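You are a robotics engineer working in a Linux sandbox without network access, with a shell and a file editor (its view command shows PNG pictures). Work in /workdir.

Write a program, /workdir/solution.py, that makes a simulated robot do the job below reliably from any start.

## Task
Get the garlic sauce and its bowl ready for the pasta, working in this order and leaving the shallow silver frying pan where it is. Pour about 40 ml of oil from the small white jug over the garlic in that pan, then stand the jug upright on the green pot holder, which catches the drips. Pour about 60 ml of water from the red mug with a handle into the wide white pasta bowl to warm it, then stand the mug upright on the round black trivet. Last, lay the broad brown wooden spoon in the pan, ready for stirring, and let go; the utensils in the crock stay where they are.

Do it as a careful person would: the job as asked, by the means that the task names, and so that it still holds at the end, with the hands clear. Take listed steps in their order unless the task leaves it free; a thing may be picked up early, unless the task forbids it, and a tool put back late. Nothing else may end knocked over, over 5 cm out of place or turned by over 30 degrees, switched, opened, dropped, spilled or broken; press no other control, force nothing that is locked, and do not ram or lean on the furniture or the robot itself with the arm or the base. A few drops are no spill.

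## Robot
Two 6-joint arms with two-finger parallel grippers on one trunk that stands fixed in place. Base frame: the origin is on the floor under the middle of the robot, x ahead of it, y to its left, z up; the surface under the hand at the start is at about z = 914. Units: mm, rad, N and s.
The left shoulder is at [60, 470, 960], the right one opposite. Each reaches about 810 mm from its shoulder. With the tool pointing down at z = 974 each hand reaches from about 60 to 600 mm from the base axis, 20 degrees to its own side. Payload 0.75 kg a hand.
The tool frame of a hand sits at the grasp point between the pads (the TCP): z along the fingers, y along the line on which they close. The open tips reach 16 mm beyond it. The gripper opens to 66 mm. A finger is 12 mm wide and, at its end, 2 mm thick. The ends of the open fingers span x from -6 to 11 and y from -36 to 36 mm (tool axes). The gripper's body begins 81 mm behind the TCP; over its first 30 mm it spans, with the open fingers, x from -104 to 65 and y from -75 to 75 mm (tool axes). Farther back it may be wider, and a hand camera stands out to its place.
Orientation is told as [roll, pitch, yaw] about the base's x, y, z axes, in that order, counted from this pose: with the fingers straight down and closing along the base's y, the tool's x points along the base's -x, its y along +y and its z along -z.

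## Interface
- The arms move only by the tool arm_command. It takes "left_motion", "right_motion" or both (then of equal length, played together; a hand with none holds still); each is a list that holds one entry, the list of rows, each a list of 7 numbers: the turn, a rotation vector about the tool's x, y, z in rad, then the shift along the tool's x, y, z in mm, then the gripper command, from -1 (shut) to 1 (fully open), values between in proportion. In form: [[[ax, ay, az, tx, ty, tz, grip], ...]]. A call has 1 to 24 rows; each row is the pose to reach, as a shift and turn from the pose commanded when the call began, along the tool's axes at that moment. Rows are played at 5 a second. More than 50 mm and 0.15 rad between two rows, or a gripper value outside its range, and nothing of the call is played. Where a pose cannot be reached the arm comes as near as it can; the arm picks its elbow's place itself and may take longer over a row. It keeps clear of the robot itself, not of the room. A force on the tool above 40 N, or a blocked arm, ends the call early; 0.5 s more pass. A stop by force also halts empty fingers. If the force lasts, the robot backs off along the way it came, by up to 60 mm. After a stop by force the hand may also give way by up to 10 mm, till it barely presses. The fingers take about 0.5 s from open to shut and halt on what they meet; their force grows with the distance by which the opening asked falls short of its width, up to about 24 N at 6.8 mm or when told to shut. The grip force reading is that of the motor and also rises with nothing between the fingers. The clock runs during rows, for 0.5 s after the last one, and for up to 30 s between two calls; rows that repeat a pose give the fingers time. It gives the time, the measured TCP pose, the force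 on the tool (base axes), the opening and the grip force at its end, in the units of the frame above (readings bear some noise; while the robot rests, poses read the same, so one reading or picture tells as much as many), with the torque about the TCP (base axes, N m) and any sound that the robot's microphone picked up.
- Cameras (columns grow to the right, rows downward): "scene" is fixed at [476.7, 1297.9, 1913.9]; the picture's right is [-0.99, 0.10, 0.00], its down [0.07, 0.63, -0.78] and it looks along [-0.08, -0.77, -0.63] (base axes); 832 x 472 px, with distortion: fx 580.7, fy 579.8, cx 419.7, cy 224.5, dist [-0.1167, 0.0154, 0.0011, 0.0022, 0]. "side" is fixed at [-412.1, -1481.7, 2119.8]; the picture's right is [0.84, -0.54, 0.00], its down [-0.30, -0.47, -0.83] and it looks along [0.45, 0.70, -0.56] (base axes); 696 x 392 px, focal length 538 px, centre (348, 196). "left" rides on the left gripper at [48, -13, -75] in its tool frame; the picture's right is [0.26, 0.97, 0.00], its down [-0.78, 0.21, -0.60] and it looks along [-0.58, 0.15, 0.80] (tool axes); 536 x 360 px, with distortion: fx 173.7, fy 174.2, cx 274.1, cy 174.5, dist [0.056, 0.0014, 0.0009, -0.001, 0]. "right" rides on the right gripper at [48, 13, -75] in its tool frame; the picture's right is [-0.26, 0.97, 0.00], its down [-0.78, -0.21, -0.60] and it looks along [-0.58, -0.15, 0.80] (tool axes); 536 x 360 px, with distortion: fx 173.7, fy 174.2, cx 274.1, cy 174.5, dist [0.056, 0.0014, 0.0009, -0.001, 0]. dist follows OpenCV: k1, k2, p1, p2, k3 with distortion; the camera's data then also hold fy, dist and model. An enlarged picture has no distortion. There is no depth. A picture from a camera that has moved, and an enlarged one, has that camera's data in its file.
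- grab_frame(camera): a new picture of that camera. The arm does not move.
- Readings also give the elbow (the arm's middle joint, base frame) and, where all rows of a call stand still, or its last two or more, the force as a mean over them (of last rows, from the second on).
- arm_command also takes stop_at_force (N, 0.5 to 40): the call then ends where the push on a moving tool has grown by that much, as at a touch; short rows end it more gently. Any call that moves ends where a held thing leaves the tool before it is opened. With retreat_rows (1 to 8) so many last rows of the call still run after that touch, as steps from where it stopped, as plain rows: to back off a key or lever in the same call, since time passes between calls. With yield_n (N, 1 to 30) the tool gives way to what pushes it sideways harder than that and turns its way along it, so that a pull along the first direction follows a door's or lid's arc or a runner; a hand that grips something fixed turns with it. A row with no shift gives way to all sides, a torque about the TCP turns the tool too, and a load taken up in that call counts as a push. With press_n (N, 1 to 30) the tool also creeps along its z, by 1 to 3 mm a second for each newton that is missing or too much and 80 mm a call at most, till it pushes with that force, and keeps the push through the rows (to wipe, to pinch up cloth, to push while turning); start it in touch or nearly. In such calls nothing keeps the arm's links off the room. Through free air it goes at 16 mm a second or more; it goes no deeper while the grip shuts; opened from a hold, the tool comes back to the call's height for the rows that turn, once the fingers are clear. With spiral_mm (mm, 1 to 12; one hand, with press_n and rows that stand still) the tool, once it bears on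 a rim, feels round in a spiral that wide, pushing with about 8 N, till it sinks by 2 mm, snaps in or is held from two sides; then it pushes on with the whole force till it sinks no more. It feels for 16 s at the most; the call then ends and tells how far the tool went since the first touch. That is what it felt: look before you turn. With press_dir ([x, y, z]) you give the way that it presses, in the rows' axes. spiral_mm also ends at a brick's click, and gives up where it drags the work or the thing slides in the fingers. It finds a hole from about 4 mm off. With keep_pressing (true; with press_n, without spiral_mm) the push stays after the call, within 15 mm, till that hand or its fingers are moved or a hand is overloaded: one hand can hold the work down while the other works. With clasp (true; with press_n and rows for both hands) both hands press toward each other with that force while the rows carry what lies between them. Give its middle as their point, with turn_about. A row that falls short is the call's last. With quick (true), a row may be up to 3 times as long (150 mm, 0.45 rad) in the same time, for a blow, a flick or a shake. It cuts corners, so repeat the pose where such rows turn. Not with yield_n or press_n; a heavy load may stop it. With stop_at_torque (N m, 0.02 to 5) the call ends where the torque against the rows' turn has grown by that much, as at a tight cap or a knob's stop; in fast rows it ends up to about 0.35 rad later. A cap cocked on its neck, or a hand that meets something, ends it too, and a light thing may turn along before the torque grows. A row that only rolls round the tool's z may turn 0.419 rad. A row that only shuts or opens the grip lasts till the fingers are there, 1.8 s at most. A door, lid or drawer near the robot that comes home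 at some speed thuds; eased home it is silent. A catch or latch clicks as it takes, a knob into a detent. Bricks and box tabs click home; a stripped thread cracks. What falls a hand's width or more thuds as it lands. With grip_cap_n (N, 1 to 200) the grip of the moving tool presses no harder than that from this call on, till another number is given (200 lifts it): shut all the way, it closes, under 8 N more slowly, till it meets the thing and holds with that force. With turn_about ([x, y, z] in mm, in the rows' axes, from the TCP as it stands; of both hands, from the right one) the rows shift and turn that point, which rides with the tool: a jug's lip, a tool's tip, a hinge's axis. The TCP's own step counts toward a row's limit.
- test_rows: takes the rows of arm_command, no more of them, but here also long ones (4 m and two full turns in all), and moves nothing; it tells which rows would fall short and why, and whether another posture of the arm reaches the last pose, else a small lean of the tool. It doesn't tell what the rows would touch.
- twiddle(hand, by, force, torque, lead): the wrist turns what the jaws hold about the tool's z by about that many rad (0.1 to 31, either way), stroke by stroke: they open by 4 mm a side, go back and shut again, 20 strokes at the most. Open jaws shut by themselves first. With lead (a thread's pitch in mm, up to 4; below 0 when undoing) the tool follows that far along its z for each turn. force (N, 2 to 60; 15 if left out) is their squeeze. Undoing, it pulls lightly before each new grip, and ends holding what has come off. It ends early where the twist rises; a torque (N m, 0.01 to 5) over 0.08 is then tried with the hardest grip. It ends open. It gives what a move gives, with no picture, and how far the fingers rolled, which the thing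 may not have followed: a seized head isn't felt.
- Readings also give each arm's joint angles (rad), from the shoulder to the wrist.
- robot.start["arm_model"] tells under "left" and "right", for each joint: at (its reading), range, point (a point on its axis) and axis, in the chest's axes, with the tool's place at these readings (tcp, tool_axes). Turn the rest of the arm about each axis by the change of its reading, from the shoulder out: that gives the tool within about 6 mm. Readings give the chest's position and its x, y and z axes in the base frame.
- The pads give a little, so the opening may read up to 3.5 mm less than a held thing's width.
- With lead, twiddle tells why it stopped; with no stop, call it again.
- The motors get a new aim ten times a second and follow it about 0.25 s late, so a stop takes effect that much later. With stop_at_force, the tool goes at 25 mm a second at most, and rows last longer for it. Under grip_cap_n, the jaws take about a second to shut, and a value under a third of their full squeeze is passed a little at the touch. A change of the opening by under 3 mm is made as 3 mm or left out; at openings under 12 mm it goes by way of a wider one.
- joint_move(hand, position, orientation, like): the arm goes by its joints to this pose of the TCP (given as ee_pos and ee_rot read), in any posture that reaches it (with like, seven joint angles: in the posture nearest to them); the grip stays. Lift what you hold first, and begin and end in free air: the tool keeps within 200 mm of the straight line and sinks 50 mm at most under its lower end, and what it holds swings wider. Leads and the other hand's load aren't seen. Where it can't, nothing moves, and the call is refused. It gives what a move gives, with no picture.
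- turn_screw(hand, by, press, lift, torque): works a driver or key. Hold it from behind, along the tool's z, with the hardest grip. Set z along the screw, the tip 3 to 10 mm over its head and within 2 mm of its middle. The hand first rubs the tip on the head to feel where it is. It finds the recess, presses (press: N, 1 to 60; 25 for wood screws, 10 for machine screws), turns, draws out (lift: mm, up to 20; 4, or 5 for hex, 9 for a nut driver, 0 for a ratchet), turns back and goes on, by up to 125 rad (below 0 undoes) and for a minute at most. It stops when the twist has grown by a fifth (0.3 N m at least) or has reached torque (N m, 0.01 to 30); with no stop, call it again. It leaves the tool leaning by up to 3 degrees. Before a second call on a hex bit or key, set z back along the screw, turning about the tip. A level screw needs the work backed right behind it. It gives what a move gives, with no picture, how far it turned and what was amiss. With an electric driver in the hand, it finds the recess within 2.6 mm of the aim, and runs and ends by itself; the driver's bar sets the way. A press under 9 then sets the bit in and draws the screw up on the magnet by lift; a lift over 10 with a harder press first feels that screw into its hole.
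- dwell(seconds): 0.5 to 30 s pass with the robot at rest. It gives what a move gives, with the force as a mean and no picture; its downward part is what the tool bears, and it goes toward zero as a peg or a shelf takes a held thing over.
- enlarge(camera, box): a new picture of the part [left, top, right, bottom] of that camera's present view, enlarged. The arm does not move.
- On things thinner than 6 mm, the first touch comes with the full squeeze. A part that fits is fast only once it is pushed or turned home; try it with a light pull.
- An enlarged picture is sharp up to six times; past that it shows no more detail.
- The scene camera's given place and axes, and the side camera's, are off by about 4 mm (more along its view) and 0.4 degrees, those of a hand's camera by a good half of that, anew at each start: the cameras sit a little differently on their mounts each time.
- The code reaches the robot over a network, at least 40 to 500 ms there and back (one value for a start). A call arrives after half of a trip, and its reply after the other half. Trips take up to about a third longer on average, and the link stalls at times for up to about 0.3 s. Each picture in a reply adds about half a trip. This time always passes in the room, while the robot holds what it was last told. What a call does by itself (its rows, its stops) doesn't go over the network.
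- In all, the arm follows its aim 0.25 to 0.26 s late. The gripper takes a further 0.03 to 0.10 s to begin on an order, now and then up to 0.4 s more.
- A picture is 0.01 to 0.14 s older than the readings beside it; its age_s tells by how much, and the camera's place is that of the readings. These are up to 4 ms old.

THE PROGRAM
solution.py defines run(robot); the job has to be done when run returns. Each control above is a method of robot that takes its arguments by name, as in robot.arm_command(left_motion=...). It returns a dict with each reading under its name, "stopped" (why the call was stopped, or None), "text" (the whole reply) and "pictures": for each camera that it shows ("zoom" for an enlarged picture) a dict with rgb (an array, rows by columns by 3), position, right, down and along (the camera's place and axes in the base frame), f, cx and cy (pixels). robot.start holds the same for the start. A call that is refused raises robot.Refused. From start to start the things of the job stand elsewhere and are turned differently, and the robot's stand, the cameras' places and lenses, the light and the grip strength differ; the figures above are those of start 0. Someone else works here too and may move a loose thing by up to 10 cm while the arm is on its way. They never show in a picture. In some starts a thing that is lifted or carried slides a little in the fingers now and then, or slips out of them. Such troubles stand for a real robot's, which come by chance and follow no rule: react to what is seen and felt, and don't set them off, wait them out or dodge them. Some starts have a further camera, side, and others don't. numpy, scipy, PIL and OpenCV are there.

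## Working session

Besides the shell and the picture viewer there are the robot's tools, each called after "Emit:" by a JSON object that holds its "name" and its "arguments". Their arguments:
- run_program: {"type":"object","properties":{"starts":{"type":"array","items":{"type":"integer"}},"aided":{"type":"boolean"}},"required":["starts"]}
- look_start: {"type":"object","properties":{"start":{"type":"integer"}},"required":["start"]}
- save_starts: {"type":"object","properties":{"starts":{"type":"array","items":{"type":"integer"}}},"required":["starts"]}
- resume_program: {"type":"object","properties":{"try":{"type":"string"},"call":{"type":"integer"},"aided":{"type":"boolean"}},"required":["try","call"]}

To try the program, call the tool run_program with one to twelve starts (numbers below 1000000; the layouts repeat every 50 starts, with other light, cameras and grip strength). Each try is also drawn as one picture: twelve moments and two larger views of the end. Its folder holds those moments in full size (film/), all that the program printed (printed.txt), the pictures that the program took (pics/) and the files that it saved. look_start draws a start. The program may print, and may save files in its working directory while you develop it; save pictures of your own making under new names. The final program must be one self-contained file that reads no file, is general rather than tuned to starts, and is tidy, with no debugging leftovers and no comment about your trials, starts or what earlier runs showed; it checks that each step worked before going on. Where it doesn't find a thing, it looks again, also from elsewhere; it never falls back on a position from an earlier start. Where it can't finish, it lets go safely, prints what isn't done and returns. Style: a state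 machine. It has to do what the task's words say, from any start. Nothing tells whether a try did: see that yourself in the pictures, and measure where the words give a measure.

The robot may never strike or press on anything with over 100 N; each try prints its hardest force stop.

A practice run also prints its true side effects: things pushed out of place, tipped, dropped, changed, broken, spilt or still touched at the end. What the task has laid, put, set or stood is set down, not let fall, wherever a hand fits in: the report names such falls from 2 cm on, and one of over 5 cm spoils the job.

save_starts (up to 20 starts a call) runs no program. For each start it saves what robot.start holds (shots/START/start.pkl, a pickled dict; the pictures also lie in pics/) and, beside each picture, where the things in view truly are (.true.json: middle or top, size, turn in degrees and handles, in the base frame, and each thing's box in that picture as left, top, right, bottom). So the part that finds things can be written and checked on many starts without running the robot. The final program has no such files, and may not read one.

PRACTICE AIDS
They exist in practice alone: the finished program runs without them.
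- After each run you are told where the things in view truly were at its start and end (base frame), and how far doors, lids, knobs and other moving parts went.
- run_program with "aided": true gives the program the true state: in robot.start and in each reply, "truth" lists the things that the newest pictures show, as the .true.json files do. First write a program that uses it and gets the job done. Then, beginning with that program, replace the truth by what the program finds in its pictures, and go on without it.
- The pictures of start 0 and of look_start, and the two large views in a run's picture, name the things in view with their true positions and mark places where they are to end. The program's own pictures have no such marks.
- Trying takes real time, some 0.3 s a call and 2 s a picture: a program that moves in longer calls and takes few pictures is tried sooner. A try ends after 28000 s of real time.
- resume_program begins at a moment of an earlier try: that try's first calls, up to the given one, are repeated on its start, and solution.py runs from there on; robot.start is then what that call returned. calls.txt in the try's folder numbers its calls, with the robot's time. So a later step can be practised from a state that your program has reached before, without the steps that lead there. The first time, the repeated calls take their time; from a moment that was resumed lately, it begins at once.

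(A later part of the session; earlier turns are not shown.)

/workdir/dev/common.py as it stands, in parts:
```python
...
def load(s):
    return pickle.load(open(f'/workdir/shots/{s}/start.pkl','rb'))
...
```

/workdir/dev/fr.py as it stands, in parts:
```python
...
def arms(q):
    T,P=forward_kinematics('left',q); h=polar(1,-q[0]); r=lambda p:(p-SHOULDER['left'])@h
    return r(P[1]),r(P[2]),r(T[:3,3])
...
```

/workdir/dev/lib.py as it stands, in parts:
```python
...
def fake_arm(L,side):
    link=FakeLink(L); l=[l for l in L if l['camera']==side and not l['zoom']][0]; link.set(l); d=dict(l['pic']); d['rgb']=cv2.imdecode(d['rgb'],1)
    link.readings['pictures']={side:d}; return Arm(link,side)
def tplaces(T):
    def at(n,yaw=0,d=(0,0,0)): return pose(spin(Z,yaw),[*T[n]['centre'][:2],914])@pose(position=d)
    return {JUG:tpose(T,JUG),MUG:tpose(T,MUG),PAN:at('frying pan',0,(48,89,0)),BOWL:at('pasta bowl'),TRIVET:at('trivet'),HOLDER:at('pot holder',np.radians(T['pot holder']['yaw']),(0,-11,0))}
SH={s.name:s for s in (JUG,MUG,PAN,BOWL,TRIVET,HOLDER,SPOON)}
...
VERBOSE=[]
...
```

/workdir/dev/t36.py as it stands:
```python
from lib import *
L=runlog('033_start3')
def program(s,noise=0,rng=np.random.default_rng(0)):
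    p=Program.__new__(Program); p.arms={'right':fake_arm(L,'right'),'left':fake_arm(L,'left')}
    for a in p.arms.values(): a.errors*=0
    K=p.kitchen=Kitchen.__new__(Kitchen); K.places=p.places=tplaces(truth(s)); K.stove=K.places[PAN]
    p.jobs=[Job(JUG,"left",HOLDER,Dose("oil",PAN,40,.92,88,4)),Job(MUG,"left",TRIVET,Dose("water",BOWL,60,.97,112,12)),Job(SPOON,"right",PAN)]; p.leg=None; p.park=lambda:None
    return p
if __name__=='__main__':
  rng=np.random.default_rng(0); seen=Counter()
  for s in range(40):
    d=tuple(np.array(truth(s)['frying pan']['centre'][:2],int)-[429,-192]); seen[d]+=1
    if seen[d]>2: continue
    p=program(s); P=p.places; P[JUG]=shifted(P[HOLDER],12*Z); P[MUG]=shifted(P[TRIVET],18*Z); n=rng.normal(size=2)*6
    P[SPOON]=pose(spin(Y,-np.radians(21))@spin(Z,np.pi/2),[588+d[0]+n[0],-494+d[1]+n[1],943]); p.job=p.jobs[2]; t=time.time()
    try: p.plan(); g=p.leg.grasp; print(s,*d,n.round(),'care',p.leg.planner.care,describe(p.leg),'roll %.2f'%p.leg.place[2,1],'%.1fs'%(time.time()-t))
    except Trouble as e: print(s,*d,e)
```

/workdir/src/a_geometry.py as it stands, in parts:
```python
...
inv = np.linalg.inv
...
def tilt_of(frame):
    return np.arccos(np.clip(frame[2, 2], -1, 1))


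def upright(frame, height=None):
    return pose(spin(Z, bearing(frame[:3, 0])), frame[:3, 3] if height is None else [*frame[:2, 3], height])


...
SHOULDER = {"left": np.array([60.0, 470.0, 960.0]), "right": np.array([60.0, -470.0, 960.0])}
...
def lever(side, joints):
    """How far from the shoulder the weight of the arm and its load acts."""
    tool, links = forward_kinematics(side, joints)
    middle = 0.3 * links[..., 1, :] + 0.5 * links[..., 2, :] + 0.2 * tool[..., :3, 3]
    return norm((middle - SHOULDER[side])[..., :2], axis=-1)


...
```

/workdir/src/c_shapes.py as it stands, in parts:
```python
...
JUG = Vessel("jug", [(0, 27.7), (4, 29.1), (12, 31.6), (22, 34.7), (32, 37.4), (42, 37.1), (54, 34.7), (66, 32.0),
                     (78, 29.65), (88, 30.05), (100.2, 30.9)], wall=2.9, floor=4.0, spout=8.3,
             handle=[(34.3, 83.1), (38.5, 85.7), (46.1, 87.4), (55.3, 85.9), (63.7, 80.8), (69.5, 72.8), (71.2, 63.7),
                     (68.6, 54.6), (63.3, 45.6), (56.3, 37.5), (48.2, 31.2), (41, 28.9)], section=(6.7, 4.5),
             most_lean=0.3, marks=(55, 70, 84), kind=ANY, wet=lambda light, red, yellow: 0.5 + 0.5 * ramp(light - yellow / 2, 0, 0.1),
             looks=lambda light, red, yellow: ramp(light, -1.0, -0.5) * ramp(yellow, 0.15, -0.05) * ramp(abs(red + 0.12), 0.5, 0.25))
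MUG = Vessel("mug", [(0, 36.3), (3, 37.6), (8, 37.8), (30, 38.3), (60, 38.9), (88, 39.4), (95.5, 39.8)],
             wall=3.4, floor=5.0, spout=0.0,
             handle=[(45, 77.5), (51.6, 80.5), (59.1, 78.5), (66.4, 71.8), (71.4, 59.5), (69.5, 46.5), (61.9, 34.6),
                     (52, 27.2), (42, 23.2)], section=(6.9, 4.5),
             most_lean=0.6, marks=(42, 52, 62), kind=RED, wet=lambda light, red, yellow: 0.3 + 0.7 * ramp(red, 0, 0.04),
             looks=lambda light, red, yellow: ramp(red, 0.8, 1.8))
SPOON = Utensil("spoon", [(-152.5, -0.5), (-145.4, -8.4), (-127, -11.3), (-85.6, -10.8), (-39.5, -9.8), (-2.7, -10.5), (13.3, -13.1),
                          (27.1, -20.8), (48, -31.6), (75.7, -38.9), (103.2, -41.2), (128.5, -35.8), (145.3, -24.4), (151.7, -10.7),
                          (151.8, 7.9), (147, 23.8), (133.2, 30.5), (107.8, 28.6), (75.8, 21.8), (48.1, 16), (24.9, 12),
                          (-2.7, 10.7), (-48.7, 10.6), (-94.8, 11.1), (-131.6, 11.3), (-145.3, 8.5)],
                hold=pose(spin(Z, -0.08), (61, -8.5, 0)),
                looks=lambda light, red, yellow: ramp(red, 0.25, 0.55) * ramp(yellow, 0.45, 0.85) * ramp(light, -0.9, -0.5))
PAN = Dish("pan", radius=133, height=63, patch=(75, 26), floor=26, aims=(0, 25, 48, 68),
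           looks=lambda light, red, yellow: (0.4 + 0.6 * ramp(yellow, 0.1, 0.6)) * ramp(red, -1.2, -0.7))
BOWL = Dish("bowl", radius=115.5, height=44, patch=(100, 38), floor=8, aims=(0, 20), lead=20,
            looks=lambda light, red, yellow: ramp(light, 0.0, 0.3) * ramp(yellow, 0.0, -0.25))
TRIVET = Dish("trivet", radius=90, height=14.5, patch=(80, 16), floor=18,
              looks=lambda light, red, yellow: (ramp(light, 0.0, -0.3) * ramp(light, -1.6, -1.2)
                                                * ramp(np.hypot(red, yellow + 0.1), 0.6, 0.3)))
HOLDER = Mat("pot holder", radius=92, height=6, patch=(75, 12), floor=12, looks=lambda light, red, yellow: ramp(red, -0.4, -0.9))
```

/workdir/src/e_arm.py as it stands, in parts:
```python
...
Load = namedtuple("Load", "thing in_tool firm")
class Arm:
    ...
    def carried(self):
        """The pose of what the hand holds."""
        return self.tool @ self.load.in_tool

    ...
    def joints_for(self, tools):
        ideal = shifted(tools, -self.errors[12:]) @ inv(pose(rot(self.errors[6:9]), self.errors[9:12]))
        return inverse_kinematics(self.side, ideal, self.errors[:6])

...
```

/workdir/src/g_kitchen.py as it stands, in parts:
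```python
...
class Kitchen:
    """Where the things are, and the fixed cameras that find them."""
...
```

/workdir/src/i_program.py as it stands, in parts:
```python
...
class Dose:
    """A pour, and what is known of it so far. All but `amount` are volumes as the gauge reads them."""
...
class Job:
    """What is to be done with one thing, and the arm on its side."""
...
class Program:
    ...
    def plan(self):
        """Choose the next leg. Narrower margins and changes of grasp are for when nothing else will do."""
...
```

```bash
cd /workdir; cat src/h_cook.py
```

```text
# ---------------------------------------------------------------- skills

# Postures, as joint angles: out of the way, five views that set all joints differently, and views over the worktop.
PARK = np.array([-1.5, -0.6, 1.7, 0, 1.7, 0])
VIEWS = np.array([[0.1, -0.45, 1.55, 0, 1.4, 0], [0.75, -0.3, 1.35, 0.6, 1.75, 1.3], [0.65, -0.3, 1.35, -0.6, 1.75, -1.5],
                  [0.5, -0.45, 1.6, 0.1, 1.1, 2.9], [0.9, -0.25, 1.45, -0.3, 1.0, -2.6]])
LOOKOUTS = np.array([[waist, -0.1, 1.25, 0, bend, 0] for bend in (1.5, 1.95) for waist in (0.1, 0.65, -0.45, 1.05)])
POUR_TILTS = (1.02, 1.47)
LIFT = 45


class Cook:
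    """What the robot can do. Each skill raises Trouble if it does not work out."""

    def __init__(self, robot):
        self.link = Link(robot)
        self.arms = {side: Arm(self.link, side) for side in SHOULDER}
        self.kitchen = Kitchen(self.link, self.arms)
        self.places = self.kitchen.places
        self.tipped = None    # the pour along whose path the held vessel is tilted

    # with empty hands

    def calibrate(self, arm):
        arm.line_views.clear()
        pictures = []
        for joints in VIEWS:
            arm.swing(joints)
            pictures.append(arm.picture())
            arm.sight_lines(pictures[-1])
        arm.sight_fingertips(pictures)
        arm.search_errors()
        arm.swing(PARK)

    def travel(self, arm, joints):
        """Swing to a posture, by way of high ones if the direct way is not free."""
        def high(posture):
            return np.r_[posture[0], -0.45, 1.45, posture[3], min(posture[4], 1.7), posture[5]]

        start, blocks = arm.joints, self.kitchen.blocks()
        if abs(joints - start).max() < 0.06:
            return
        for way in ([joints], [high(joints), joints], [high(start), joints], [high(start), high(joints), joints]):
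            postures = np.concatenate([np.linspace(a, b, 30) for a, b in zip([start] + way, way)])
            free = arm_clearance(arm.side, postures, arm.tool_at(postures), blocks)
            if (free > np.minimum(35, np.where(np.arange(len(free)) < len(free) / 2, free[0], free[-1]) - 3)).all():
                break
        for posture in way:
            arm.swing(posture)

    def back_off(self, arm):
        """Let go of whatever is between the fingers, and draw them out from among the things."""
        arm.load, self.tipped = None, None
        if arm.grip == -1 and arm.gap > 2:
            arm.set_grip(max(arm.gap + 10, Vessel.opening), 5)
        for height in (70, 45):
            if arm.tool[2, 3] < COUNTER + 160 and arm.joints_for(hover(arm.tool, height))[1] > 0:
                return arm.go(hover(arm.tool, height), mm=8)

    def search(self, shape, side):
        """Look for a thing from one lookout after the other, with the hand's camera and the fixed ones."""
        arm = self.arms[side]
        for joints in LOOKOUTS:
            self.travel(arm, joints)
            if arm.grip < 1:
                arm.set_grip(66)
            views = [arm.overview()] + ([] if isinstance(shape, Utensil) else self.kitchen.views())
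            if self.kitchen.find(shape, views, worktop(side)):
                return
        raise Trouble(f"the {shape.name} was not found")

    def look_at(self, arm, thing, doubt):
        """Measure a resting thing with the hand's camera; its pose as seen from this hand."""
        place, tool = self.places[thing], arm.tool
        picture = arm.picture(apply(place, thing.hull))
        if isinstance(thing, Utensil):
            fit = fit_utensil(picture, thing, [place, place @ pose(spin(X, np.pi))][:1 + (doubt > 8)], doubt)
        elif doubt > 8:
            fit = recognise(picture, thing, place, 0.03, doubt)
        else:
            fit = fit_shape(picture, thing, place, np.diag([0.012, 0.012, 0.05, doubt, doubt, 0.7 * doubt]))
        note("look", thing.name, "support %.2f" % fit.support, "shift", difference(place, fit.pose) * [57, 57, 57, 1, 1, 1], picture=picture, shape=thing, frame=fit.pose)
        if fit.support < thing.least_support:
            del self.places[thing]
            raise Trouble(f"the {thing.name} is not where it was")
        if isinstance(thing, Vessel):
            arm.sight(picture, fit.pose, upright(fit.pose, place[2, 3]), [0.02, 0.02, 1, 50, 50, 3])
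        seen = arm.tool @ inv(tool) @ fit.pose
        self.places[thing] = upright(seen, place[2, 3]) if isinstance(thing, Vessel) else seen
        return seen

    def approach(self, leg):
        planner, tool = leg.planner, self.places[leg.planner.thing] @ leg.grasp
        heights = [h for h in (130, 105, 80) if planner.margin(np.array([[hover(tool, h), hover(tool)]]))[0] > 0] + [55]
        self.travel(planner.arm, planner.arm.joints_for(hover(tool, heights[0] + 8))[0])
        self.look_at(planner.arm, planner.thing, 12)

    def take(self, leg):
        """Steer the fingers to the grasp by sight, and shut them."""
        arm, thing = leg.planner.arm, leg.planner.thing
        seen = self.places[thing]
        arm.set_grip(thing.opening)
        for height in (50, 0) if isinstance(thing, Vessel) else (50, 22, 0):
            for _ in range(4):
                aim = hover(seen @ leg.grasp, height)
                arm.go(aim, mm=12)
                may_touch = isinstance(thing, Utensil) and not height    # the tips may stand on what it lies on
                arm.settle(hover(aim, max((arm.tool - aim)[2, 3], 0) * may_touch))
                seen = self.look_at(arm, thing, 4)
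                miss = difference(np.eye(4), inv(arm.tool) @ hover(seen @ leg.grasp, height))
                note("miss", miss * [57, 57, 57, 1, 1, 1], self.link.readings[arm.side + "_contact_force"])
                distance = norm(miss[3:] * [1, 1, 0.5])
                if distance < 2.5 + height / 30 and norm(miss[:3]) < 0.035:
                    break
        if distance > 6:
            raise Trouble(f"the fingers did not get round the {thing.name}")
        arm.set_grip(0, 5)
        note("gap", arm.gap)
        arm.load = Load(thing, inv(arm.tool) @ seen, False)
        if not thing.gaps[0] < arm.gap < thing.gaps[1] or not self.feel(arm):
            arm.load = None
            del self.places[thing]
            raise Trouble(f"the fingers missed the {thing.name}")

    # with a load

    @staticmethod
    def holds(arm):
        return arm.load is not None and arm.gap > 1.5

    def feel(self, arm):
        """Measure how the held thing lies in the fingers; whether the picture shows a firm hold."""
        thing, frame, tool = arm.load.thing, arm.carried, arm.tool
        if not self.holds(arm):
            raise Trouble(f"the {thing.name} slipped out of the fingers")
        picture = arm.picture()
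        guesses = [frame]
        if isinstance(thing, Utensil) and arm.gap < 14 and abs(arm.load.in_tool[1, 2]) < 0.7:    # it has rolled onto its faces
            guesses = [turned(frame, roll * frame[:3, 0], apply(tool, 7 * Z)) for roll in (1.4, -1.4)]
        fit = max((fit_in_hand(picture, thing, guess, tool) for guess in guesses), key=lambda fit: fit.support)
        note("in hand", "support %.2f" % fit.support, difference(np.eye(4), inv(frame) @ fit.pose)[:3] * 57, "tip", apply(inv(fit.pose) @ tool, 7 * Z), "tilt %.1f gap %.1f" % (np.degrees(tilt_of(fit.pose)), arm.gap), picture=picture, shape=thing, frame=fit.pose)
        shown = fit.support > 0.26
        in_tool = inv(tool) @ fit.pose if shown or len(guesses) > 1 else arm.load.in_tool
        by_the_brim = isinstance(thing, Vessel) and apply(inv(in_tool), 16 * Z)[2] > thing.height - 9
        arm.load = Load(thing, in_tool, shown and not by_the_brim)
        return arm.load.firm

    def draw_nearer(self, planner):
        """Slide the pinched vessel over the counter toward the shoulder, and let go of it there."""
        arm, vessel, in_tool, start = planner.arm, planner.thing, planner.arm.load.in_tool, planner.arm.tool
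        steps, arm.load = planner.slide(start, self.places[vessel]), None
        arm.follow(shifted(start, steps))
        self.places[vessel] = upright(arm.tool @ in_tool, COUNTER)
        self.back_off(arm)

    def lift(self, planner):
        """Lift the thing gently, square to it and toward the shoulder if the arm is stretched, and see how it hangs."""
        arm, pulls = planner.arm, np.array([0, 15, 30, 50])
        up = arm.carried[:3, 2] * np.sign(arm.carried[2, 2]) if abs(arm.carried[2, 2]) > 0.8 else -arm.tool[:3, 2]
        ends = shifted(arm.tool, LIFT * up + np.outer(pulls, homeward(arm.side, arm.tool[:3, 3])))[:, None]
        margins = planner.margin(ends, ends @ arm.load.in_tool if isinstance(planner.thing, Vessel) else None)
        arm.bear(between(arm.tool, ends[np.argmax(np.minimum(margins, 0.3) - pulls / 1000), 0], 5, 0.1), 0.008)
        self.feel(arm)

    def carry(self, planner, end, short):
        """Carry the held thing toward a pose, and stop so many mm short of it."""
        arm = planner.arm
        for care in np.arange(2, planner.care - 0.6, -0.5):
            frames = Planner(arm, planner.thing, planner.blocks, care).route(inv(arm.load.in_tool), level(planner.thing, arm.carried), end)
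            if frames is not None:
                far = np.flatnonzero(norm((frames - end)[:, :3, 3], axis=1) >= short)
                arm.bear(frames[:far.max(initial=0) + 1] @ inv(arm.load.in_tool), 0.025)
                return self.feel(arm)
        raise Trouble(f"no way was found for the {planner.thing.name}")

    def tip(self, arm, pour, tilt, speed=0.07):
        """Tilt the held vessel along the pour's path, let it come to rest, and see how it hangs."""
        if tilt and not arm.load.firm:
            raise Trouble(f"the {arm.load.thing.name} has slid in the fingers")
        now, self.tipped = tilt_of(arm.carried), pour
        tilts = np.linspace(now, tilt, int(abs(tilt - now) / speed) + 2)[1:]
        arm.follow(tilted(arm.load.thing, pour, np.r_[tilts, [tilt] * 3]) @ inv(arm.load.in_tool))
        self.tipped = pour if tilt else None
        self.feel(arm)

    def steady(self, planner):
        """Bring the held thing level and clear of what is under it."""
        arm = planner.arm
        self.feel(arm)
        if self.tipped:
            self.tip(arm, self.tipped, 0.0)
        elif arm.load.firm and arm.carried[2, 3] < COUNTER + (40 if isinstance(arm.load.thing, Vessel) else 75):
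            self.lift(planner)

    def gauge(self, arm, pour, expected, doubt):
        """Read the held vessel's filling at the tilts that bring the liquid's edge to each of its marks."""
        vessel, volume, scores = arm.load.thing, expected, []
        inside = vessel.inner_wall(np.array([[30], [vessel.height]]), around(12)).reshape(-1, 3)
        for mark in vessel.marks:
            self.tip(arm, pour, vessel.tilt_for(pour.lip, volume, mark))
            picture = arm.picture(apply(arm.carried, inside))
            scores.append(filling_scores(picture, vessel, arm.carried) * arm.load.firm)
            readings = read_filling(scores, expected, doubt)
            volume = np.nanmedian(np.r_[readings, volume])
            note("gauge", mark, tilt_of(arm.carried), VOLUMES[scores[-1].argmax()], scores[-1].max(), picture=picture, shape=vessel, frame=arm.carried)
        return readings

    def pour_down_to(self, arm, pour, capacity):
        """Ease the vessel to the tilt at which it has this capacity, as far as the range allows; the capacity reached."""
        vessel, tilts = arm.load.thing, np.linspace(*POUR_TILTS, 40)
        tilt = np.interp(-capacity, [-vessel.capacity(pour.lip, tilt) for tilt in tilts], tilts)
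        self.tip(arm, pour, tilt - 0.04, 0.025)
        self.tip(arm, pour, tilt, 0.025)
        self.link.move("dwell", seconds=3)
        note("PEAK", np.degrees(tilt), np.degrees(tilt_of(arm.carried)))
        return vessel.capacity(pour.lip, tilt)

    def lower(self, arm, frame, deepest=25):
        """Lower the held thing until it rests, which should be in this pose. The soft arm then lags behind its aim."""
        tool = frame @ inv(arm.load.in_tool)
        arm.bear(between(arm.tool, shifted(tool, 10 * Z), 5, 0.1), 0.008)
        for depth in np.arange(-7, deepest, 3):
            before = arm.tool[2, 3]
            arm.follow([shifted(tool, -depth * Z)] * 2)
            height = arm.tool[2, 3] - tool[2, 3]
            note("lower", depth, (arm.tool - tool)[:3, 3], self.link.readings[arm.side + "_contact_force"])
            if height + depth > 3.5 + max(height, 0) / 2 and before - arm.tool[2, 3] < 1.5:
                return arm.follow([arm.tool] * 2)
        raise Trouble(f"nothing was felt under the {arm.load.thing.name}")

    def set_down(self, arm, frame):
        vessel = arm.load.thing
        self.lower(arm, frame)
        self.feel(arm)
        if tilt_of(arm.carried) > 0.15:
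            raise Trouble(f"the {vessel.name} does not stand level")
        self.places[vessel] = upright(arm.carried, frame[2, 3])
        self.back_off(arm)

    def lay_down(self, arm, frame):
        """Lay the held utensil down without pressing on it. It may roll flat as it touches."""
        utensil, tool = arm.load.thing, frame @ inv(arm.load.in_tool)
        arm.go(shifted(tool, 8 * Z), mm=5)
        with suppress(Trouble):
            arm.go([shifted(tool, -2 * Z)] * 3, mm=3)
        note("laid", (arm.tool - tool)[:3, 3], arm.gap)
        flat = frame @ pose(spin(X, -np.arctan2(frame[2, 1], frame[2, 2])))
        self.places[utensil] = shifted(flat, -28 * abs(frame[2, 1]) * Z)
        self.back_off(arm)


def level(thing, frame):
    return upright(frame) if isinstance(thing, Vessel) else frame
```

```bash
cd /workdir; cat src/i_program.py; cat dev/ss.sh dev/nn.sh dev/sub.py dev/e20.py
```

```text
# ---------------------------------------------------------------- the state machine

class State(Enum):
    CALIBRATE = auto()
    SURVEY = auto()
    PLAN = auto()
    APPROACH = auto()
    TAKE = auto()
    CARRY = auto()
    GAUGE = auto()
    POUR = auto()
    PLACE = auto()
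    RECOVER = auto()
    GIVE_UP = auto()
    END = auto()


@dataclass
class Dose:
    """A pour, and what is known of it so far. All but `amount` are volumes as the gauge reads them."""
    liquid: str
    target: Dish
    amount: float
    scale: float                # ml for each unit of the gauge
    usual: float                # the filling to expect
    clings: float               # what stays in the vessel beyond its capacity
    full: np.ndarray = None     # the readings before the first round
    capacity: float = None      # that which the last round went down to, if it ran to its end
    poured: float = 0.0
    rounds: int = 0
    checked: bool = True        # whether the gauge was read after the last round

    @property
    def missing(self):
        return self.amount / self.scale - self.poured

    @property
    def left(self):
        return self.usual if self.full is None else self.full.mean() - self.poured

    @property
    def done(self):
        return self.checked and (self.missing < 3 or self.rounds > 4)

    def begin_round(self):
        """The capacity to go down to. The first round aims a little short, since too much can't be taken back."""
        self.capacity, self.checked, self.rounds = None, False, self.rounds + 1
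        return self.left - self.missing - self.clings + (8 if self.rounds == 1 else 0)

    def end_round(self, capacity):
        self.capacity, self.poured = capacity, max(self.poured, self.full.mean() - capacity - self.clings)

    def read(self, readings):
        """Take in what the gauge shows. The reckoning from the tilt counts as one more reading."""
        seen, self.checked = np.isfinite(readings), True
        if self.full is None:
            self.full = np.where(seen, readings, np.median(readings[seen]) if seen.any() else self.usual)
        elif self.capacity is not None:
            differences = (self.full - readings)[seen]
            self.poured = np.median([*differences[abs(differences - self.poured) < 22], self.poured])
            self.clings = self.left - self.capacity
        elif seen.any() and self.rounds:
            self.poured = max(self.poured, np.median((self.full - readings)[seen]))


@dataclass
class Job:
    """What is to be done with one thing, and the arm on its side."""
    thing: object
    side: str
    goal: Dish
    dose: Dose = None

    @property
    def pours(self):
        return self.dose is not None and not self.dose.done


class Program:
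    PATIENCE = 10    # troubles and changes of plan, for each job
    TIME = 1100      # seconds, after which nothing is tried again

    def __init__(self, robot):
        self.cook = Cook(robot)
        self.arms, self.kitchen, self.places = self.cook.arms, self.cook.kitchen, self.cook.places
        self.jobs = [Job(JUG, "left", HOLDER, Dose("oil", PAN, 40, scale=0.92, usual=88, clings=4)),
                     Job(MUG, "left", TRIVET, Dose("water", BOWL, 60, scale=0.97, usual=112, clings=12)),
                     Job(SPOON, "right", PAN)]
        self.job, self.leg, self.calibrated, self.setbacks = self.jobs[0], None, set(), Counter()

    def run(self):
        state = State.CALIBRATE
        while state is not State.END:
            note("STATE", state.name, self.job.thing.name)
            try:
                state = getattr(self, state.name.lower())()
            except (Trouble, self.cook.link.robot.Refused) as trouble:
                print(f"{state.name}: {trouble}")
                state = self.again(State.RECOVER)
        for job in self.jobs:
            if job.dose and job.dose.missing > 0.2 * job.dose.amount:
                print(f"Not done: about {job.dose.missing:.0f} ml of {job.dose.liquid} are missing in the {job.dose.target.name}.")
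            if not self.is_on_goal(job):
                print(f"Not done: the {job.thing.name} is not known to rest on the {job.goal.name}.")

    def again(self, state):
        self.setbacks[self.job.thing] += 1
        in_time = self.cook.link.readings["t"] < self.TIME
        return state if self.setbacks[self.job.thing] <= self.PATIENCE and in_time else State.GIVE_UP

    @property
    def arm(self):
        """The arm of the present leg."""
        return self.leg.planner.arm if self.leg else self.arms[self.job.side]

    def is_on_goal(self, job):
        if job.thing not in self.places or job.goal not in self.places or self.arm.load and self.arm.load.thing is job.thing:
            return False
        place, goal = self.places[job.thing], self.places[job.goal]
        if isinstance(job.thing, Vessel):
            return apart(place, goal) < 55
        blade = place @ pose(position=job.thing.blade)
        return apart(blade, goal) < 90 and blade[2, 3] < COUNTER + job.goal.height

    def has_moved(self, dish):
        return self.kitchen.has_moved(dish, self.kitchen.views() + [self.arm.overview()])

    # the states

    def calibrate(self):
        """Learn each arm's errors while the other is parked."""
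        self.arms["right"].swing(PARK)
        for side, arm in self.arms.items():
            if side not in self.calibrated:
                self.cook.calibrate(arm)
                self.calibrated.add(side)
        return State.SURVEY

    def survey(self):
        """With the arms out of the way, see where the things are, and take up the first job that is open."""
        self.park()
        views = self.kitchen.views()
        for shape in (PAN, BOWL, TRIVET, HOLDER, MUG, JUG):
            side = "right" if shape is PAN else "left"
            if shape in self.places:
                self.kitchen.has_moved(shape, views)
            elif not self.kitchen.find(shape, views, worktop(side)):
                self.cook.search(shape, side)
                self.park()
        open_jobs = [job for job in self.jobs if job.pours or not self.is_on_goal(job)]
        if not open_jobs:
            return State.END
        self.job, self.leg = open_jobs[0], None
        if self.job.thing not in self.places:
            self.cook.search(self.job.thing, self.job.side)
        return State.SURVEY if self.is_on_goal(self.job) and not self.job.pours else State.PLAN

    def plan(self):
        """Choose the next leg. Narrower margins and changes of grasp are for when nothing else will do."""
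        job, load = self.job, self.arm.load
        blocks, start = self.kitchen.blocks(job.thing), level(job.thing, self.arm.carried) if load else self.places[job.thing]
        arms = sorted(self.arms.values(), key=lambda arm: arm is not self.arm)
        goals, rests = self.kitchen.goals(job.thing, job.goal, job.side), self.kitchen.rests(job.thing)
        pouring = (job.dose.target, self.places[job.dose.target], POUR_TILTS) if job.pours else None
        if load and not load.firm:    # put it down at once, to take it anew
            goals, pouring = Stands(np.concatenate([self.places[job.thing][None], goals.frames]), np.r_[0, goals.costs + 2]), None
        least, best = np.inf, None
        for care, regrasps in ((1, 0), (0.5, 0), (0, 0), (1, 1), (0.5, 1), (0, 1), (-0.5, 0), (-0.5, 1)):
            penalty = (3 if load else 6) * (1 - care)
            if penalty + 7 * regrasps + 4 < least and (len(rests.frames) or not regrasps):
                planners = [Planner(arm, job.thing, blocks, care) for arm in arms[:1 + regrasps]]
                cost, leg = next_leg(planners, start, goals, rests if regrasps else NOWHERE, pouring, inv(load.in_tool) if load else None)
                note("plan", care, regrasps, cost, describe(leg))
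                if cost + penalty < least:
                    least, best = cost + penalty, leg
        if best is None:
            raise Trouble(f"no way was found for the {job.thing.name}")
        if best.planner.arm is not self.arm:
            self.park()
        self.leg = best
        return State.CARRY if load else State.APPROACH

    def approach(self):
        planned = self.places[self.job.thing]
        self.cook.approach(self.leg)
        change = difference(planned, self.places[self.job.thing])
        return State.TAKE if norm(change[:3]) < 0.15 and norm(change[3:]) < 18 else self.again(State.PLAN)

    def take(self):
        """Take the thing up. A vessel on the counter that the arm barely reaches is only drawn nearer, to be taken anew."""
        self.cook.take(self.leg)
        strained = lever(self.arm.side, self.arm.joints) > LONGEST_LEVER or np.pi - tilt_of(self.leg.grasp) > 0.8
        if strained and isinstance(self.job.thing, Vessel) and self.places[self.job.thing][2, 3] == COUNTER:
            self.cook.draw_nearer(self.leg.planner)
            return self.again(State.SURVEY)
        self.cook.lift(self.leg.planner)
        return State.PLAN

    def carry(self):
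        """Carry the thing to where it pours or is set down, and make sure that its destination is still there."""
        job, leg = self.job, self.leg
        end, short = (tilted(job.thing, leg.pour, 0.0), 0) if leg.pour else (leg.place, LIFT)
        self.cook.carry(leg.planner, end, short)
        if self.has_moved(job.dose.target if leg.pour else job.goal):
            return self.again(State.PLAN)
        return State.GAUGE if leg.pour else State.PLACE

    def gauge(self):
        dose = self.job.dose
        readings = self.cook.gauge(self.arm, self.leg.pour, dose.left, 30 if dose.capacity is None else 10)
        dose.read(readings)
        note("DOSE", readings, dose.poured, dose.clings)
        if not dose.done:
            return State.POUR
        self.cook.tip(self.arm, self.leg.pour, 0.0)
        return State.PLAN

    def pour(self):
        dose = self.job.dose
        if self.has_moved(dose.target):
            raise Trouble(f"the {dose.target.name} has been moved")
        dose.end_round(self.cook.pour_down_to(self.arm, self.leg.pour, dose.begin_round()))
        return State.GAUGE

    def place(self):
        (self.cook.set_down if isinstance(self.job.thing, Vessel) else self.cook.lay_down)(self.arm, self.leg.place)
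        self.cook.look_at(self.arm, self.job.thing, 12)
        return State.SURVEY if self.is_on_goal(self.job) else self.again(State.SURVEY)

    def recover(self):
        """Get back to a state from which to plan anew: the thing level in the hand, or the hands empty and clear."""
        if len(self.calibrated) < len(self.arms):
            return State.CALIBRATE
        if self.cook.holds(self.arm):
            self.cook.steady(self.leg.planner)
            return State.PLAN
        if self.arm.load:
            self.places.pop(self.job.thing, None)
        self.cook.back_off(self.arm)
        return State.SURVEY

    def give_up(self):
        """Put back what is still in the hand, or else set it down where it is, and clear the hands."""
        arm, thing = self.arm, self.job.thing
        for step in (self.put_back, self.put_down, self.put_down):
            with suppress(Trouble):
                if self.cook.holds(arm):
                    step(arm, thing)
        with suppress(Trouble):
            if not self.cook.holds(arm):
                self.cook.back_off(arm)
                self.park()
        return State.END

    # shared steps

    def put_back(self, arm, thing):
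        self.cook.steady(self.leg.planner)
        self.cook.carry(self.leg.planner, self.places[thing], LIFT)
        self.cook.lower(arm, self.places[thing])
        self.cook.back_off(arm)

    def put_down(self, arm, thing):
        frame = level(thing, arm.carried)
        self.cook.lower(arm, shifted(frame, -15 * Z), frame[2, 3] - PLATE)
        self.cook.back_off(arm)

    def park(self):
        for arm in self.arms.values():
            self.cook.travel(arm, PARK)


def run(robot):
    Program(robot).run()
#!/bin/sh
# very short summary of runs
for d in /workdir/runs/$1*; do echo "== $d $(tail -1 $d/calls.txt | cut -d' ' -f2)s"; grep -e DOSE $d/notes.txt | cut -c15- | sed 's/  */ /g' | awk '{$NF=sprintf("%.0f",$NF); $(NF-1)=sprintf("%.0f",$(NF-1)); printf "%s; ",$0}'; echo; cut -c1-150 $d/printed.txt | head -${2:-8}; done
#!/bin/sh
# condensed notes of a run
for d in /workdir/runs/$1*; do echo "== $d"; grep -v -e ' dish ' -e 'examine [jm]' -e 'plan .* inf None' -e ' gauge ' -e ' lie ' -e 'moved?' -e fingertips $d/notes.txt | cut -c1-4,10-${2:-150} | awk '/^ *[0-9]+ (miss|lower)/{m=$0;next} /look [a-z]+ support/{l=$0;if(!t)print;next} /STATE TAKE/{t=1;next} /STATE (PLAN|APPROACH|SURVEY|CALIB|CARRY|PLACE|POUR|GAUGE)/{next} {if(m&&!/look/){if(t)print l; print m};m="";t=0;print}' ; done
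def sub(f,a,b):
    s=open('/workdir/src/'+f).read(); assert s.count(a)==1,(f,a,s.count(a)); open('/workdir/src/'+f,'w').write(s.replace(a,b))
def run2(robot):
    p=Program(robot); p.jobs=p.jobs[:2]; K=p.kitchen
    fake=[copy(BOWL),copy(BOWL)]
    for j,f in zip(p.jobs,fake): f.name='phantom'; j.dose.target=f
    b0=K.blocks; K.blocks=lambda *a: b0(*a,*fake)
    p.has_moved=lambda d: False
    pl0=p.plan
    def plan():
        for f in fake: p.places[f]=shifted(p.places[TRIVET],[-20,110,0])
        return pl0()
    p.plan=plan; p.run()
    print([(j.dose.liquid,j.dose.full,round(j.dose.poured,1),j.dose.rounds) for j in p.jobs])
```

```bash
cd /workdir; ls runs | tail -12; cat runs/050*/notes.txt | cut -c1-200 | head -90; cat dev/t66.py; cat dev/lib.py
```

```text
045_start16
045_start18
045_start2
045_start30
046_start18
046_start2
046_start24
046_start30
047_start2
048_start2
049_start30
050_start30
  0    0 STATE CALIBRATE jug 
  7    1 fingertips 0.102 [ 1.14 -2.6   0.21] [ 46.35 -10.7  -75.52] 
 15    3 fingertips 0.179 [ 0.91  2.23 -0.54] [ 46.04   9.46 -72.77] 
 17    4 STATE SURVEY jug 
 17    6 dish pan [0.34 0.31] [ 572.64 -208.25  914.  ] 
 17    6 dish bowl [0.62 0.56] [536.51 497.4  914.  ] 
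 17    7 dish trivet [0.28 0.42] [711.22 226.72 914.  ] 
 17    9 dish pot holder [0.19 0.2 ] [496.91 229.68 914.  ] 
 17   11 examine mug [652.04  73.85 914.  ] 0.522 [653.64  79.03 915.85] -80.251 
 17   14 examine jug [502.32 261.82 926.  ] 0.571 [506.78 264.71 926.01] 118.663 
 17   14 STATE PLAN mug 
 17   14 plan 1 0 inf None 
 17   14 plan 0.5 0 inf None 
 17   15 plan 0 0 inf None 
 17   17 plan 1 1 26.305  left az  153 lean 0.90 sight 9.0 place [ 95.   0. 833.] 
 17   18 plan 0.5 1 25.516  left az  153 lean 0.90 sight 9.0 place [ 95.   0. 833.] 
 17   20 plan 0 1 17.247  left az  153 lean 0.90 sight 9.0 place [ 95.   0. 833.] 
 17   20 plan -0.5 0 inf None 
 17   22 plan -0.5 1 16.272  left az  153 lean 0.90 sight 9.0 place [ 95.   0. 833.] 
 17   22 STATE APPROACH mug 
 19   22 look mug support 0.46 shift [-0.16  0.16  0.42 -4.34 -0.29 -0.68] #16
 19   23 STATE TAKE mug 
 24   23 look mug support 0.45 shift [ 0.13  0.08 -0.13 -0.2   0.81 -0.17] #17
 24   23 miss [ 0.09 -0.44 -0.08 -0.51 -1.57 -1.45] [2.7, -1.0, -2.4] 
 25   23 look mug support 0.42 shift [ 0.32  0.1  -0.13 -0.13  0.42 -0.69] #18
 25   24 miss [-0.14 -0.23  0.45 -1.7  -0.25  1.37] [-23.0, 13.6, -1.2] 
 26   24 gap 8.4 
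 26   24 in hand support 0.36 [-0.56 -2.04 -4.56] tip [-27.17  21.16  87.55] tilt 1.8 gap 8.4 #19
 30   24 STATE SURVEY mug 
 32   24 moved? pan 0.655 [0.34 0.31] [0.67 0.81] 
 32   25 moved? bowl 1.177 [0.62 0.56] [-0.6  1.9] 
 32   25 moved? trivet 0.734 [0.27 0.45] [-1.17  1.33] 
 32   27 moved? pot holder 0.39 [0.19 0.2 ] [ 0.38 -1.97] 
 32   27 moved? mug 0.253 [0.26 0.25] [21.26 -8.8 ] 
 32   28 examine mug [559.8   72.05 914.  ] 0.507 [560.73  75.75 914.73] -71.078 
 32   29 moved? jug 0.792 [0.37 0.39] [-3.67 -4.67] 
 32   29 STATE PLAN mug 
 32   29 plan 1 0 inf None 
 32   29 plan 0.5 0 inf None 
 32   29 plan 0 0 5.306  left az  -79 lean 0.60 sight 0.0 lip -180 head   60 spot [547. 515. 978.] rise 20 pull   0 place [678. 239. 932.] 
 32   31 plan 1 1 14.932  left az  -79 lean 0.60 sight 0.0 lip -180 head   60 spot [547. 515. 978.] rise 20 pull   0 place [ 95.   0. 833.] 
 32   31 STATE APPROACH mug 
 34   31 look mug support 0.51 shift [ 0.07  0.43  0.17 -3.47  1.62  0.43] #24
 34   32 STATE TAKE mug 
 38   32 look mug support 0.52 shift [ 0.01  0.24  0.04  0.31 -0.56  0.31] #25
 38   32 miss [-0.07 -0.28 -0.01  1.7  -0.45  0.22] [6.6, -6.4, 5.8] 
 42   32 look mug support 0.48 shift [-0.01  0.02 -0.08  0.24  0.05 -0.43] #26
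 42   32 miss [ 0.24  0.51  0.71  1.19  1.15 -1.53] [-18.9, 14.8, -4.4] 
 43   32 gap 8.2 
 43   33 in hand support 0.43 [1.54 1.04 6.83] tip [ 11.5  -34.14  76.41] tilt 1.9 gap 8.2 #27
 45   35 in hand support 0.41 [ -1.56 -10.06  -4.27] tip [ 12.08 -34.98  81.1 ] tilt 8.4 gap 6.5 #28
 45   35 STATE PLAN mug 
 45   35 plan 1 0 inf None 
 45   35 plan 0.5 0 inf None 
 45   35 plan 0 0 inf None 
 45   37 plan 1 1 inf None 
 45   39 plan 0.5 1 inf None 
 45   41 plan 0 1 inf None 
 45   41 plan -0.5 0 inf None 
 45   43 plan -0.5 1 inf None 
 45   43 STATE RECOVER mug 
 45   43 in hand support 0.40 [-0.02  0.09 -0.15] tip [ 12.18 -35.    80.94] tilt 8.3 gap 6.5 #29
 47   44 in hand support 0.42 [-0.29  0.26 -0.05] tip [ 12.22 -34.99  80.57] tilt 7.6 gap 6.5 #30
 47   44 STATE PLAN mug 
 47   44 plan 1 0 inf None 
 47   44 plan 0.5 0 inf None 
 47   44 plan 0 0 inf None 
 47   46 plan 1 1 inf None 
 47   48 plan 0.5 1 inf None 
 47   49 plan 0 1 inf None 
 47   50 plan -0.5 0 inf None 
 47   51 plan -0.5 1 inf None 
 47   51 STATE RECOVER mug 
 47   52 in hand support 0.42 [ 0.01  0.13 -0.06] tip [ 12.18 -35.    80.54] tilt 7.4 gap 6.5 #31
 47   52 STATE PLAN mug 
 47   52 plan 1 0 inf None 
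 47   52 plan 0.5 0 inf None 
 47   52 plan 0 0 inf None 
 47   54 plan 1 1 inf None 
 47   56 plan 0.5 1 inf None 
 47   58 plan 0 1 inf None 
 47   58 plan -0.5 0 inf None 
 47   60 plan -0.5 1 inf None 
 47   60 STATE RECOVER mug 
 47   60 in hand support 0.40 [-0.07 -0.12 -0.1 ] tip [ 12.22 -35.    80.43] tilt 7.6 gap 6.5 #32
 47   60 STATE PLAN mug 
 47   60 plan 1 0 inf None 
 47   60 plan 0.5 0 inf None 
 47   60 plan 0 0 inf None 
 47   63 plan 1 1 inf None 
from t36 import *
for s in eval(sys.argv[1]):
    d=tuple(np.array(truth(s)['frying pan']['centre'][:2],int)-[429,-192])
    p=program(s); P=p.places
    for p.job in p.jobs[:2]:
      v=p.job.thing
      for _ in range(4):
        t=time.time()
        try: p.plan()
        except Trouble as e: print(s,*d,e,flush=True); break
        print(s,v.name,'care',p.leg.planner.care,describe(p.leg),'%.0fs'%(time.time()-t),flush=True); P[v]=p.leg.place
        if p.leg.pour: p.job.dose.poured=99
        p.leg=None
        if not p.job.pours and p.is_on_goal(p.job): break
import sys,glob,pickle,time
sys.path.insert(0,'/workdir/dev')
for _f in sorted(glob.glob('/workdir/src/[a-y]_*.py')): exec(compile(open(_f).read(),_f,'exec'))
from common import *
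np.set_printoptions(precision=2,suppress=True,linewidth=170)
def axis_of(t,off):
    a=np.radians(t['yaw']); return pose(spin(Z,a),[*(np.array(t['centre'][:2])-off*np.array([np.cos(a),np.sin(a)])),t['foot_top_z'][0]])
def tpose(T,v): return axis_of(T['milk jug'],17) if v is JUG else axis_of(T['mug'],19)
def dots(pic,P,col=(0,255,255),k=1,im=None,gam=.7):
    if im is None: im=cv2.resize((255*(pic.rgb/255.)**gam).astype(np.uint8),None,fx=k,fy=k,interpolation=cv2.INTER_CUBIC)
    for u in pic.project(P):
        if np.abs(u).max()<5000: cv2.circle(im,tuple(np.round(((u+.5)*k-.5)*8).astype(int)),7,col,-1,cv2.LINE_AA,3)
    return im
def show(pic,shape,T,**kw): return dots(pic,visible_outline(pic,shape,T).points,**kw)
def runlog(pat):
    d=sorted(glob.glob('/workdir/runs/'+pat))[-1]; L=pickle.load(open(d+'/log.pkl','rb'))
    return L
def pic_of(l):
    d=dict(l['pic']); d['rgb']=cv2.imdecode(d['rgb'],1); return Picture(d)
def logtruth(L):
    T={}
    for l in L:
        for t in l['truth'] or []: T.setdefault(t['name'],t)
    return T
S10=[52,55,56,59,60,71,73,74,80,83]
class FakeLink:
    def __init__(s,L): s.L=L; s.cur=None
    def set(s,l): s.cur=l; s.readings=dict(l['read'])
    def picture(s,camera,box=None): return pic_of(s.cur)
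def fake_arm(L,side):
    link=FakeLink(L); l=[l for l in L if l['camera']==side and not l['zoom']][0]; link.set(l); d=dict(l['pic']); d['rgb']=cv2.imdecode(d['rgb'],1)
    link.readings['pictures']={side:d}; return Arm(link,side)
def tplaces(T):
    def at(n,yaw=0,d=(0,0,0)): return pose(spin(Z,yaw),[*T[n]['centre'][:2],914])@pose(position=d)
    return {JUG:tpose(T,JUG),MUG:tpose(T,MUG),PAN:at('frying pan',0,(48,89,0)),BOWL:at('pasta bowl'),TRIVET:at('trivet'),HOLDER:at('pot holder',np.radians(T['pot holder']['yaw']),(0,-11,0))}
SH={s.name:s for s in (JUG,MUG,PAN,BOWL,TRIVET,HOLDER,SPOON)}
def lpic(l):
    p=pic_of(l)
    if 'pose' in l:
        p.pose=l['pose']
        if l['camera'] in SHOULDER:
            c=l['camera']; mount=l['mount'][c]; r=l['read']; rp=pose(Rotation.from_euler("xyz",r[c+'_ee_rot']).as_matrix()@DOWN,r[c+'_ee_pos'])
            tool=p.pose@inv(pic_of(l).pose)@rp; p.tool=tool
            p.hidden=lambda q: behind_fingers(apply(inv(tool),q),mount[:3,3],r[c+'_finger_gap'])
    return p
def sheet(run,idx,name='a.png',n=3,w=420,mark=True,gam=.7):
    L=runlog(run) if isinstance(run,str) else run; ims=[]
    for i in idx:
        l=L[i]; p=lpic(l); k=w/max(p.size)
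        im=cv2.resize((255*(p.rgb/255.)**gam).astype(np.uint8),None,fx=k,fy=k,interpolation=cv2.INTER_AREA)
        if mark and l.get('shape') in SH: im=show(p,SH[l['shape']],l['frame'],k=k,im=im)
        ims.append(label(im,i))
    save(name,grid(ims,n))
exec('def describe'+open('/workdir/dev/hook.py').read().split('def describe')[1].split('run2=run')[0])
VERBOSE=[]
def note(*a,**k):
    if VERBOSE: print(*a)
```

```bash
cd /workdir; cat dev/t36.py; cat dev/common.py | head -60; cat dev/chk.py
```

```text
from lib import *
L=runlog('033_start3')
def program(s,noise=0,rng=np.random.default_rng(0)):
    p=Program.__new__(Program); p.arms={'right':fake_arm(L,'right'),'left':fake_arm(L,'left')}
    for a in p.arms.values(): a.errors*=0
    K=p.kitchen=Kitchen.__new__(Kitchen); K.places=p.places=tplaces(truth(s)); K.stove=K.places[PAN]
    p.jobs=[Job(JUG,"left",HOLDER,Dose("oil",PAN,40,.92,88,4)),Job(MUG,"left",TRIVET,Dose("water",BOWL,60,.97,112,12)),Job(SPOON,"right",PAN)]; p.leg=None; p.park=lambda:None
    return p
if __name__=='__main__':
  rng=np.random.default_rng(0); seen=Counter()
  for s in range(40):
    d=tuple(np.array(truth(s)['frying pan']['centre'][:2],int)-[429,-192]); seen[d]+=1
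    if seen[d]>2: continue
    p=program(s); P=p.places; P[JUG]=shifted(P[HOLDER],12*Z); P[MUG]=shifted(P[TRIVET],18*Z); n=rng.normal(size=2)*6
    P[SPOON]=pose(spin(Y,-np.radians(21))@spin(Z,np.pi/2),[588+d[0]+n[0],-494+d[1]+n[1],943]); p.job=p.jobs[2]; t=time.time()
    try: p.plan(); g=p.leg.grasp; print(s,*d,n.round(),'care',p.leg.planner.care,describe(p.leg),'roll %.2f'%p.leg.place[2,1],'%.1fs'%(time.time()-t))
    except Trouble as e: print(s,*d,e)
import pickle, json, glob, os, numpy as np, cv2
def load(s):
    return pickle.load(open(f'/workdir/shots/{s}/start.pkl','rb'))
def truth(s):
    out={}
    for f in sorted(glob.glob(f'/workdir/shots/{s}/pics/*.true.json')):
        for t in json.load(open(f))['things']:
            k=t['name']
            if k=='burner grate': k+=str(t['centre'][:2])
            out.setdefault(k,t)
    return out
def starts():
    return sorted(int(os.path.basename(p)) for p in glob.glob('/workdir/shots/*'))
def save(name,rgb):
    cv2.imwrite('/workdir/viz/'+name,np.ascontiguousarray(rgb[:,:,::-1]))
def grid(ims,n):
    h=max(i.shape[0] for i in ims); w=max(i.shape[1] for i in ims)
    rows=(len(ims)+n-1)//n
    G=np.zeros((rows*h,n*w,3),np.uint8)
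    for k,i in enumerate(ims):
        G[(k//n)*h:(k//n)*h+i.shape[0],(k%n)*w:(k%n)*w+i.shape[1]]=i
    return G
def label(im,t):
    im=np.ascontiguousarray(im).copy()
    cv2.putText(im,str(t),(5,18),0,0.6,(0,0,0),4); cv2.putText(im,str(t),(5,18),0,0.6,(0,255,255),1)
    return im
def rd(p): return cv2.imread(p)[:,:,::-1].copy()
def rpic(p):
    d=json.load(open(p[:-4]+'.json')); d={k:(np.array(v) if isinstance(v,list) else v) for k,v in d.items()}; d['rgb']=rd(p); return d
def lastrun(k=-1): return sorted(glob.glob('/workdir/runs/*'))[k]
def rlog(k=-1):
    p=lastrun(k) if k<0 else glob.glob(f'/workdir/runs/{k:03d}_*')[0]
    return pickle.load(open(glob.glob(p+'/**/log.pkl',recursive=True)[0],'rb'))
def dlog(d): return pickle.load(open(glob.glob('/workdir/runs/'+d+'/log.pkl')[0],'rb'))
COL=[(220,0,0),(0,150,0),(0,0,255),(200,120,0),(160,0,200),(0,170,170),(90,90,90),(255,100,150),(100,60,0),(0,0,0)]
def plot(pts,w=480,h=330,title=''):
    """pts: (x,y,colour index,marker: o filled, c hollow, + cross)"""
    im=np.full((h,w,3),255,np.uint8); P=np.array([p[:2] for p in pts],float); lo,hi=P.min(0),P.max(0); pad=(hi-lo)*.08+1e-6; lo=lo-pad; hi=hi+pad
    f=lambda x,y:(int(35+(x-lo[0])/(hi[0]-lo[0])*(w-40)),int(h-20-(y-lo[1])/(hi[1]-lo[1])*(h-25)))
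    for a in (0,1):
        st=10**np.floor(np.log10((hi-lo)[a]/3)); st*=[1,2,5][int(np.searchsorted([2.5,5.5],(hi-lo)[a]/3/st))]
        for v in np.arange(np.ceil(lo[a]/st)*st,hi[a],st):
            p,q=(f(v,lo[1]),f(v,hi[1])) if a==0 else (f(lo[0],v),f(hi[0],v)); cv2.line(im,p,q,(225,225,225)); cv2.putText(im,'%g'%round(v,4),(p[0]-10,h-5) if a==0 else (0,p[1]+4),0,.38,(0,0,0))
    for x,y,c,m in pts:
        if m=='+': cv2.drawMarker(im,f(x,y),COL[c%10],0,7)
        else: cv2.circle(im,f(x,y),3,COL[c%10],-1 if m=='o' else 1)
    cv2.putText(im,title,(45,15),0,.5,(0,0,0)); return im
import symtable,builtins,sys,ast
src=open(sys.argv[1]).read(); top=symtable.symtable(src,'s','exec')
names={s.get_name() for s in top.get_symbols() if s.is_assigned() or s.is_imported() or s.is_namespace()}|set(dir(builtins))
used=set()
def walk(t):
    for s in t.get_symbols():
        if s.is_referenced() and (s.is_global() or t is top):
            used.add(s.get_name())
            if s.get_name() not in names: print('undefined',s.get_name(),'in',t.get_name())
    for c in t.get_children(): walk(c)
walk(top)
if 'run' not in names: print('no run')
if len(sys.argv)>2:
    print('unused',names-set(dir(builtins))-used)
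    tree=ast.parse(src); attrs={n.attr for n in ast.walk(tree) if isinstance(n,ast.Attribute) and isinstance(n.ctx,ast.Load)}
    print('unused methods',{f.name for c in tree.body if isinstance(c,ast.ClassDef) for f in c.body if isinstance(f,ast.FunctionDef)}-attrs)
    print('unused attrs',{n.attr for n in ast.walk(tree) if isinstance(n,ast.Attribute) and isinstance(n.ctx,ast.Store)}-attrs)
```

```bash
cd /workdir; cp -r src src_050; export OMP_NUM_THREADS=1; cat > dev/st.py <<'E'
from lib import *
def state_at(run,k,job):
    d=sorted(glob.glob('/workdir/runs/'+run))[-1]; L=pickle.load(open(d+'/log.pkl','rb')); M=pickle.load(open(d+'/moves.pkl','rb'))
    p=Program.__new__(Program); p.arms={s:fake_arm(L,s) for s in SHOULDER}; m=M[k]; l=L[m['npic']-1]
    for s,a in p.arms.items():
        a.errors=l['errors'][s]; a.mount=l['mount'][s]; a.link.readings=dict(M[k-1]['read'])
        if m['load'][s]: a.load=Load(SH[m['load'][s][0]],m['load'][s][1],True)
    T={}
    for x in L[:m['npic']]:
        for t in x['truth'] or []: T[t['name']]=t
    K=p.kitchen=Kitchen.__new__(Kitchen); K.places=p.places=tplaces(T); K.stove=K.places[PAN]
    p.jobs=[Job(JUG,"left",HOLDER,Dose("oil",PAN,40,.92,88,4)),Job(MUG,"left",TRIVET,Dose("water",BOWL,60,.97,112,12)),Job(SPOON,"right",PAN)]; p.leg=None; p.park=lambda:None; p.job=p.jobs[job]
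    return p
E
cat > dev/t70.py <<'E'
from st import *
for k in (45,47):
    p=state_at('050*',k,1); a=p.arms['left']; print(a.joints,a.carried[:3,3],lever('left',a.joints), 'lean',np.pi-tilt_of(a.load.in_tool))
    t=upright(a.carried)@inv(a.load.in_tool); print(a.joints_for(t), p.places[JUG][:3,3])
    VERBOSE.append(1)
    try: p.plan()
    except Trouble as e: print(e)
E
cd dev; python3 t70.py
```

```text
[0.67 0.61 0.86 0.2  1.12 2.76] [560.79  67.   947.67] 449.68226031476115 lean 0.4390288078188531
(array([0.7 , 0.94, 0.19, 0.1 , 1.57, 2.84]), np.float64(-0.11010814260056137)) [505.24 264.13 922.  ]
plan 1 0 inf None
plan 0.5 0 inf None
plan 0 0 inf None
plan 1 1 inf None
plan 0.5 1 inf None
plan 0 1 inf None
plan -0.5 0 inf None
plan -0.5 1 inf None
no way was found for the mug
[0.65 0.54 0.84 0.2  1.22 2.77] [547.95  84.05 988.47] 431.69705353037955 lean 0.4343240802085502
(array([0.69, 0.87, 0.19, 0.1 , 1.65, 2.84]), np.float64(-0.11176764198514558)) [505.24 264.13 922.  ]
plan 1 0 inf None
plan 0.5 0 inf None
plan 0 0 inf None
plan 1 1 inf None
plan 0.5 1 inf None
plan 0 1 inf None
plan -0.5 0 inf None
plan -0.5 1 inf None
no way was found for the mug
```

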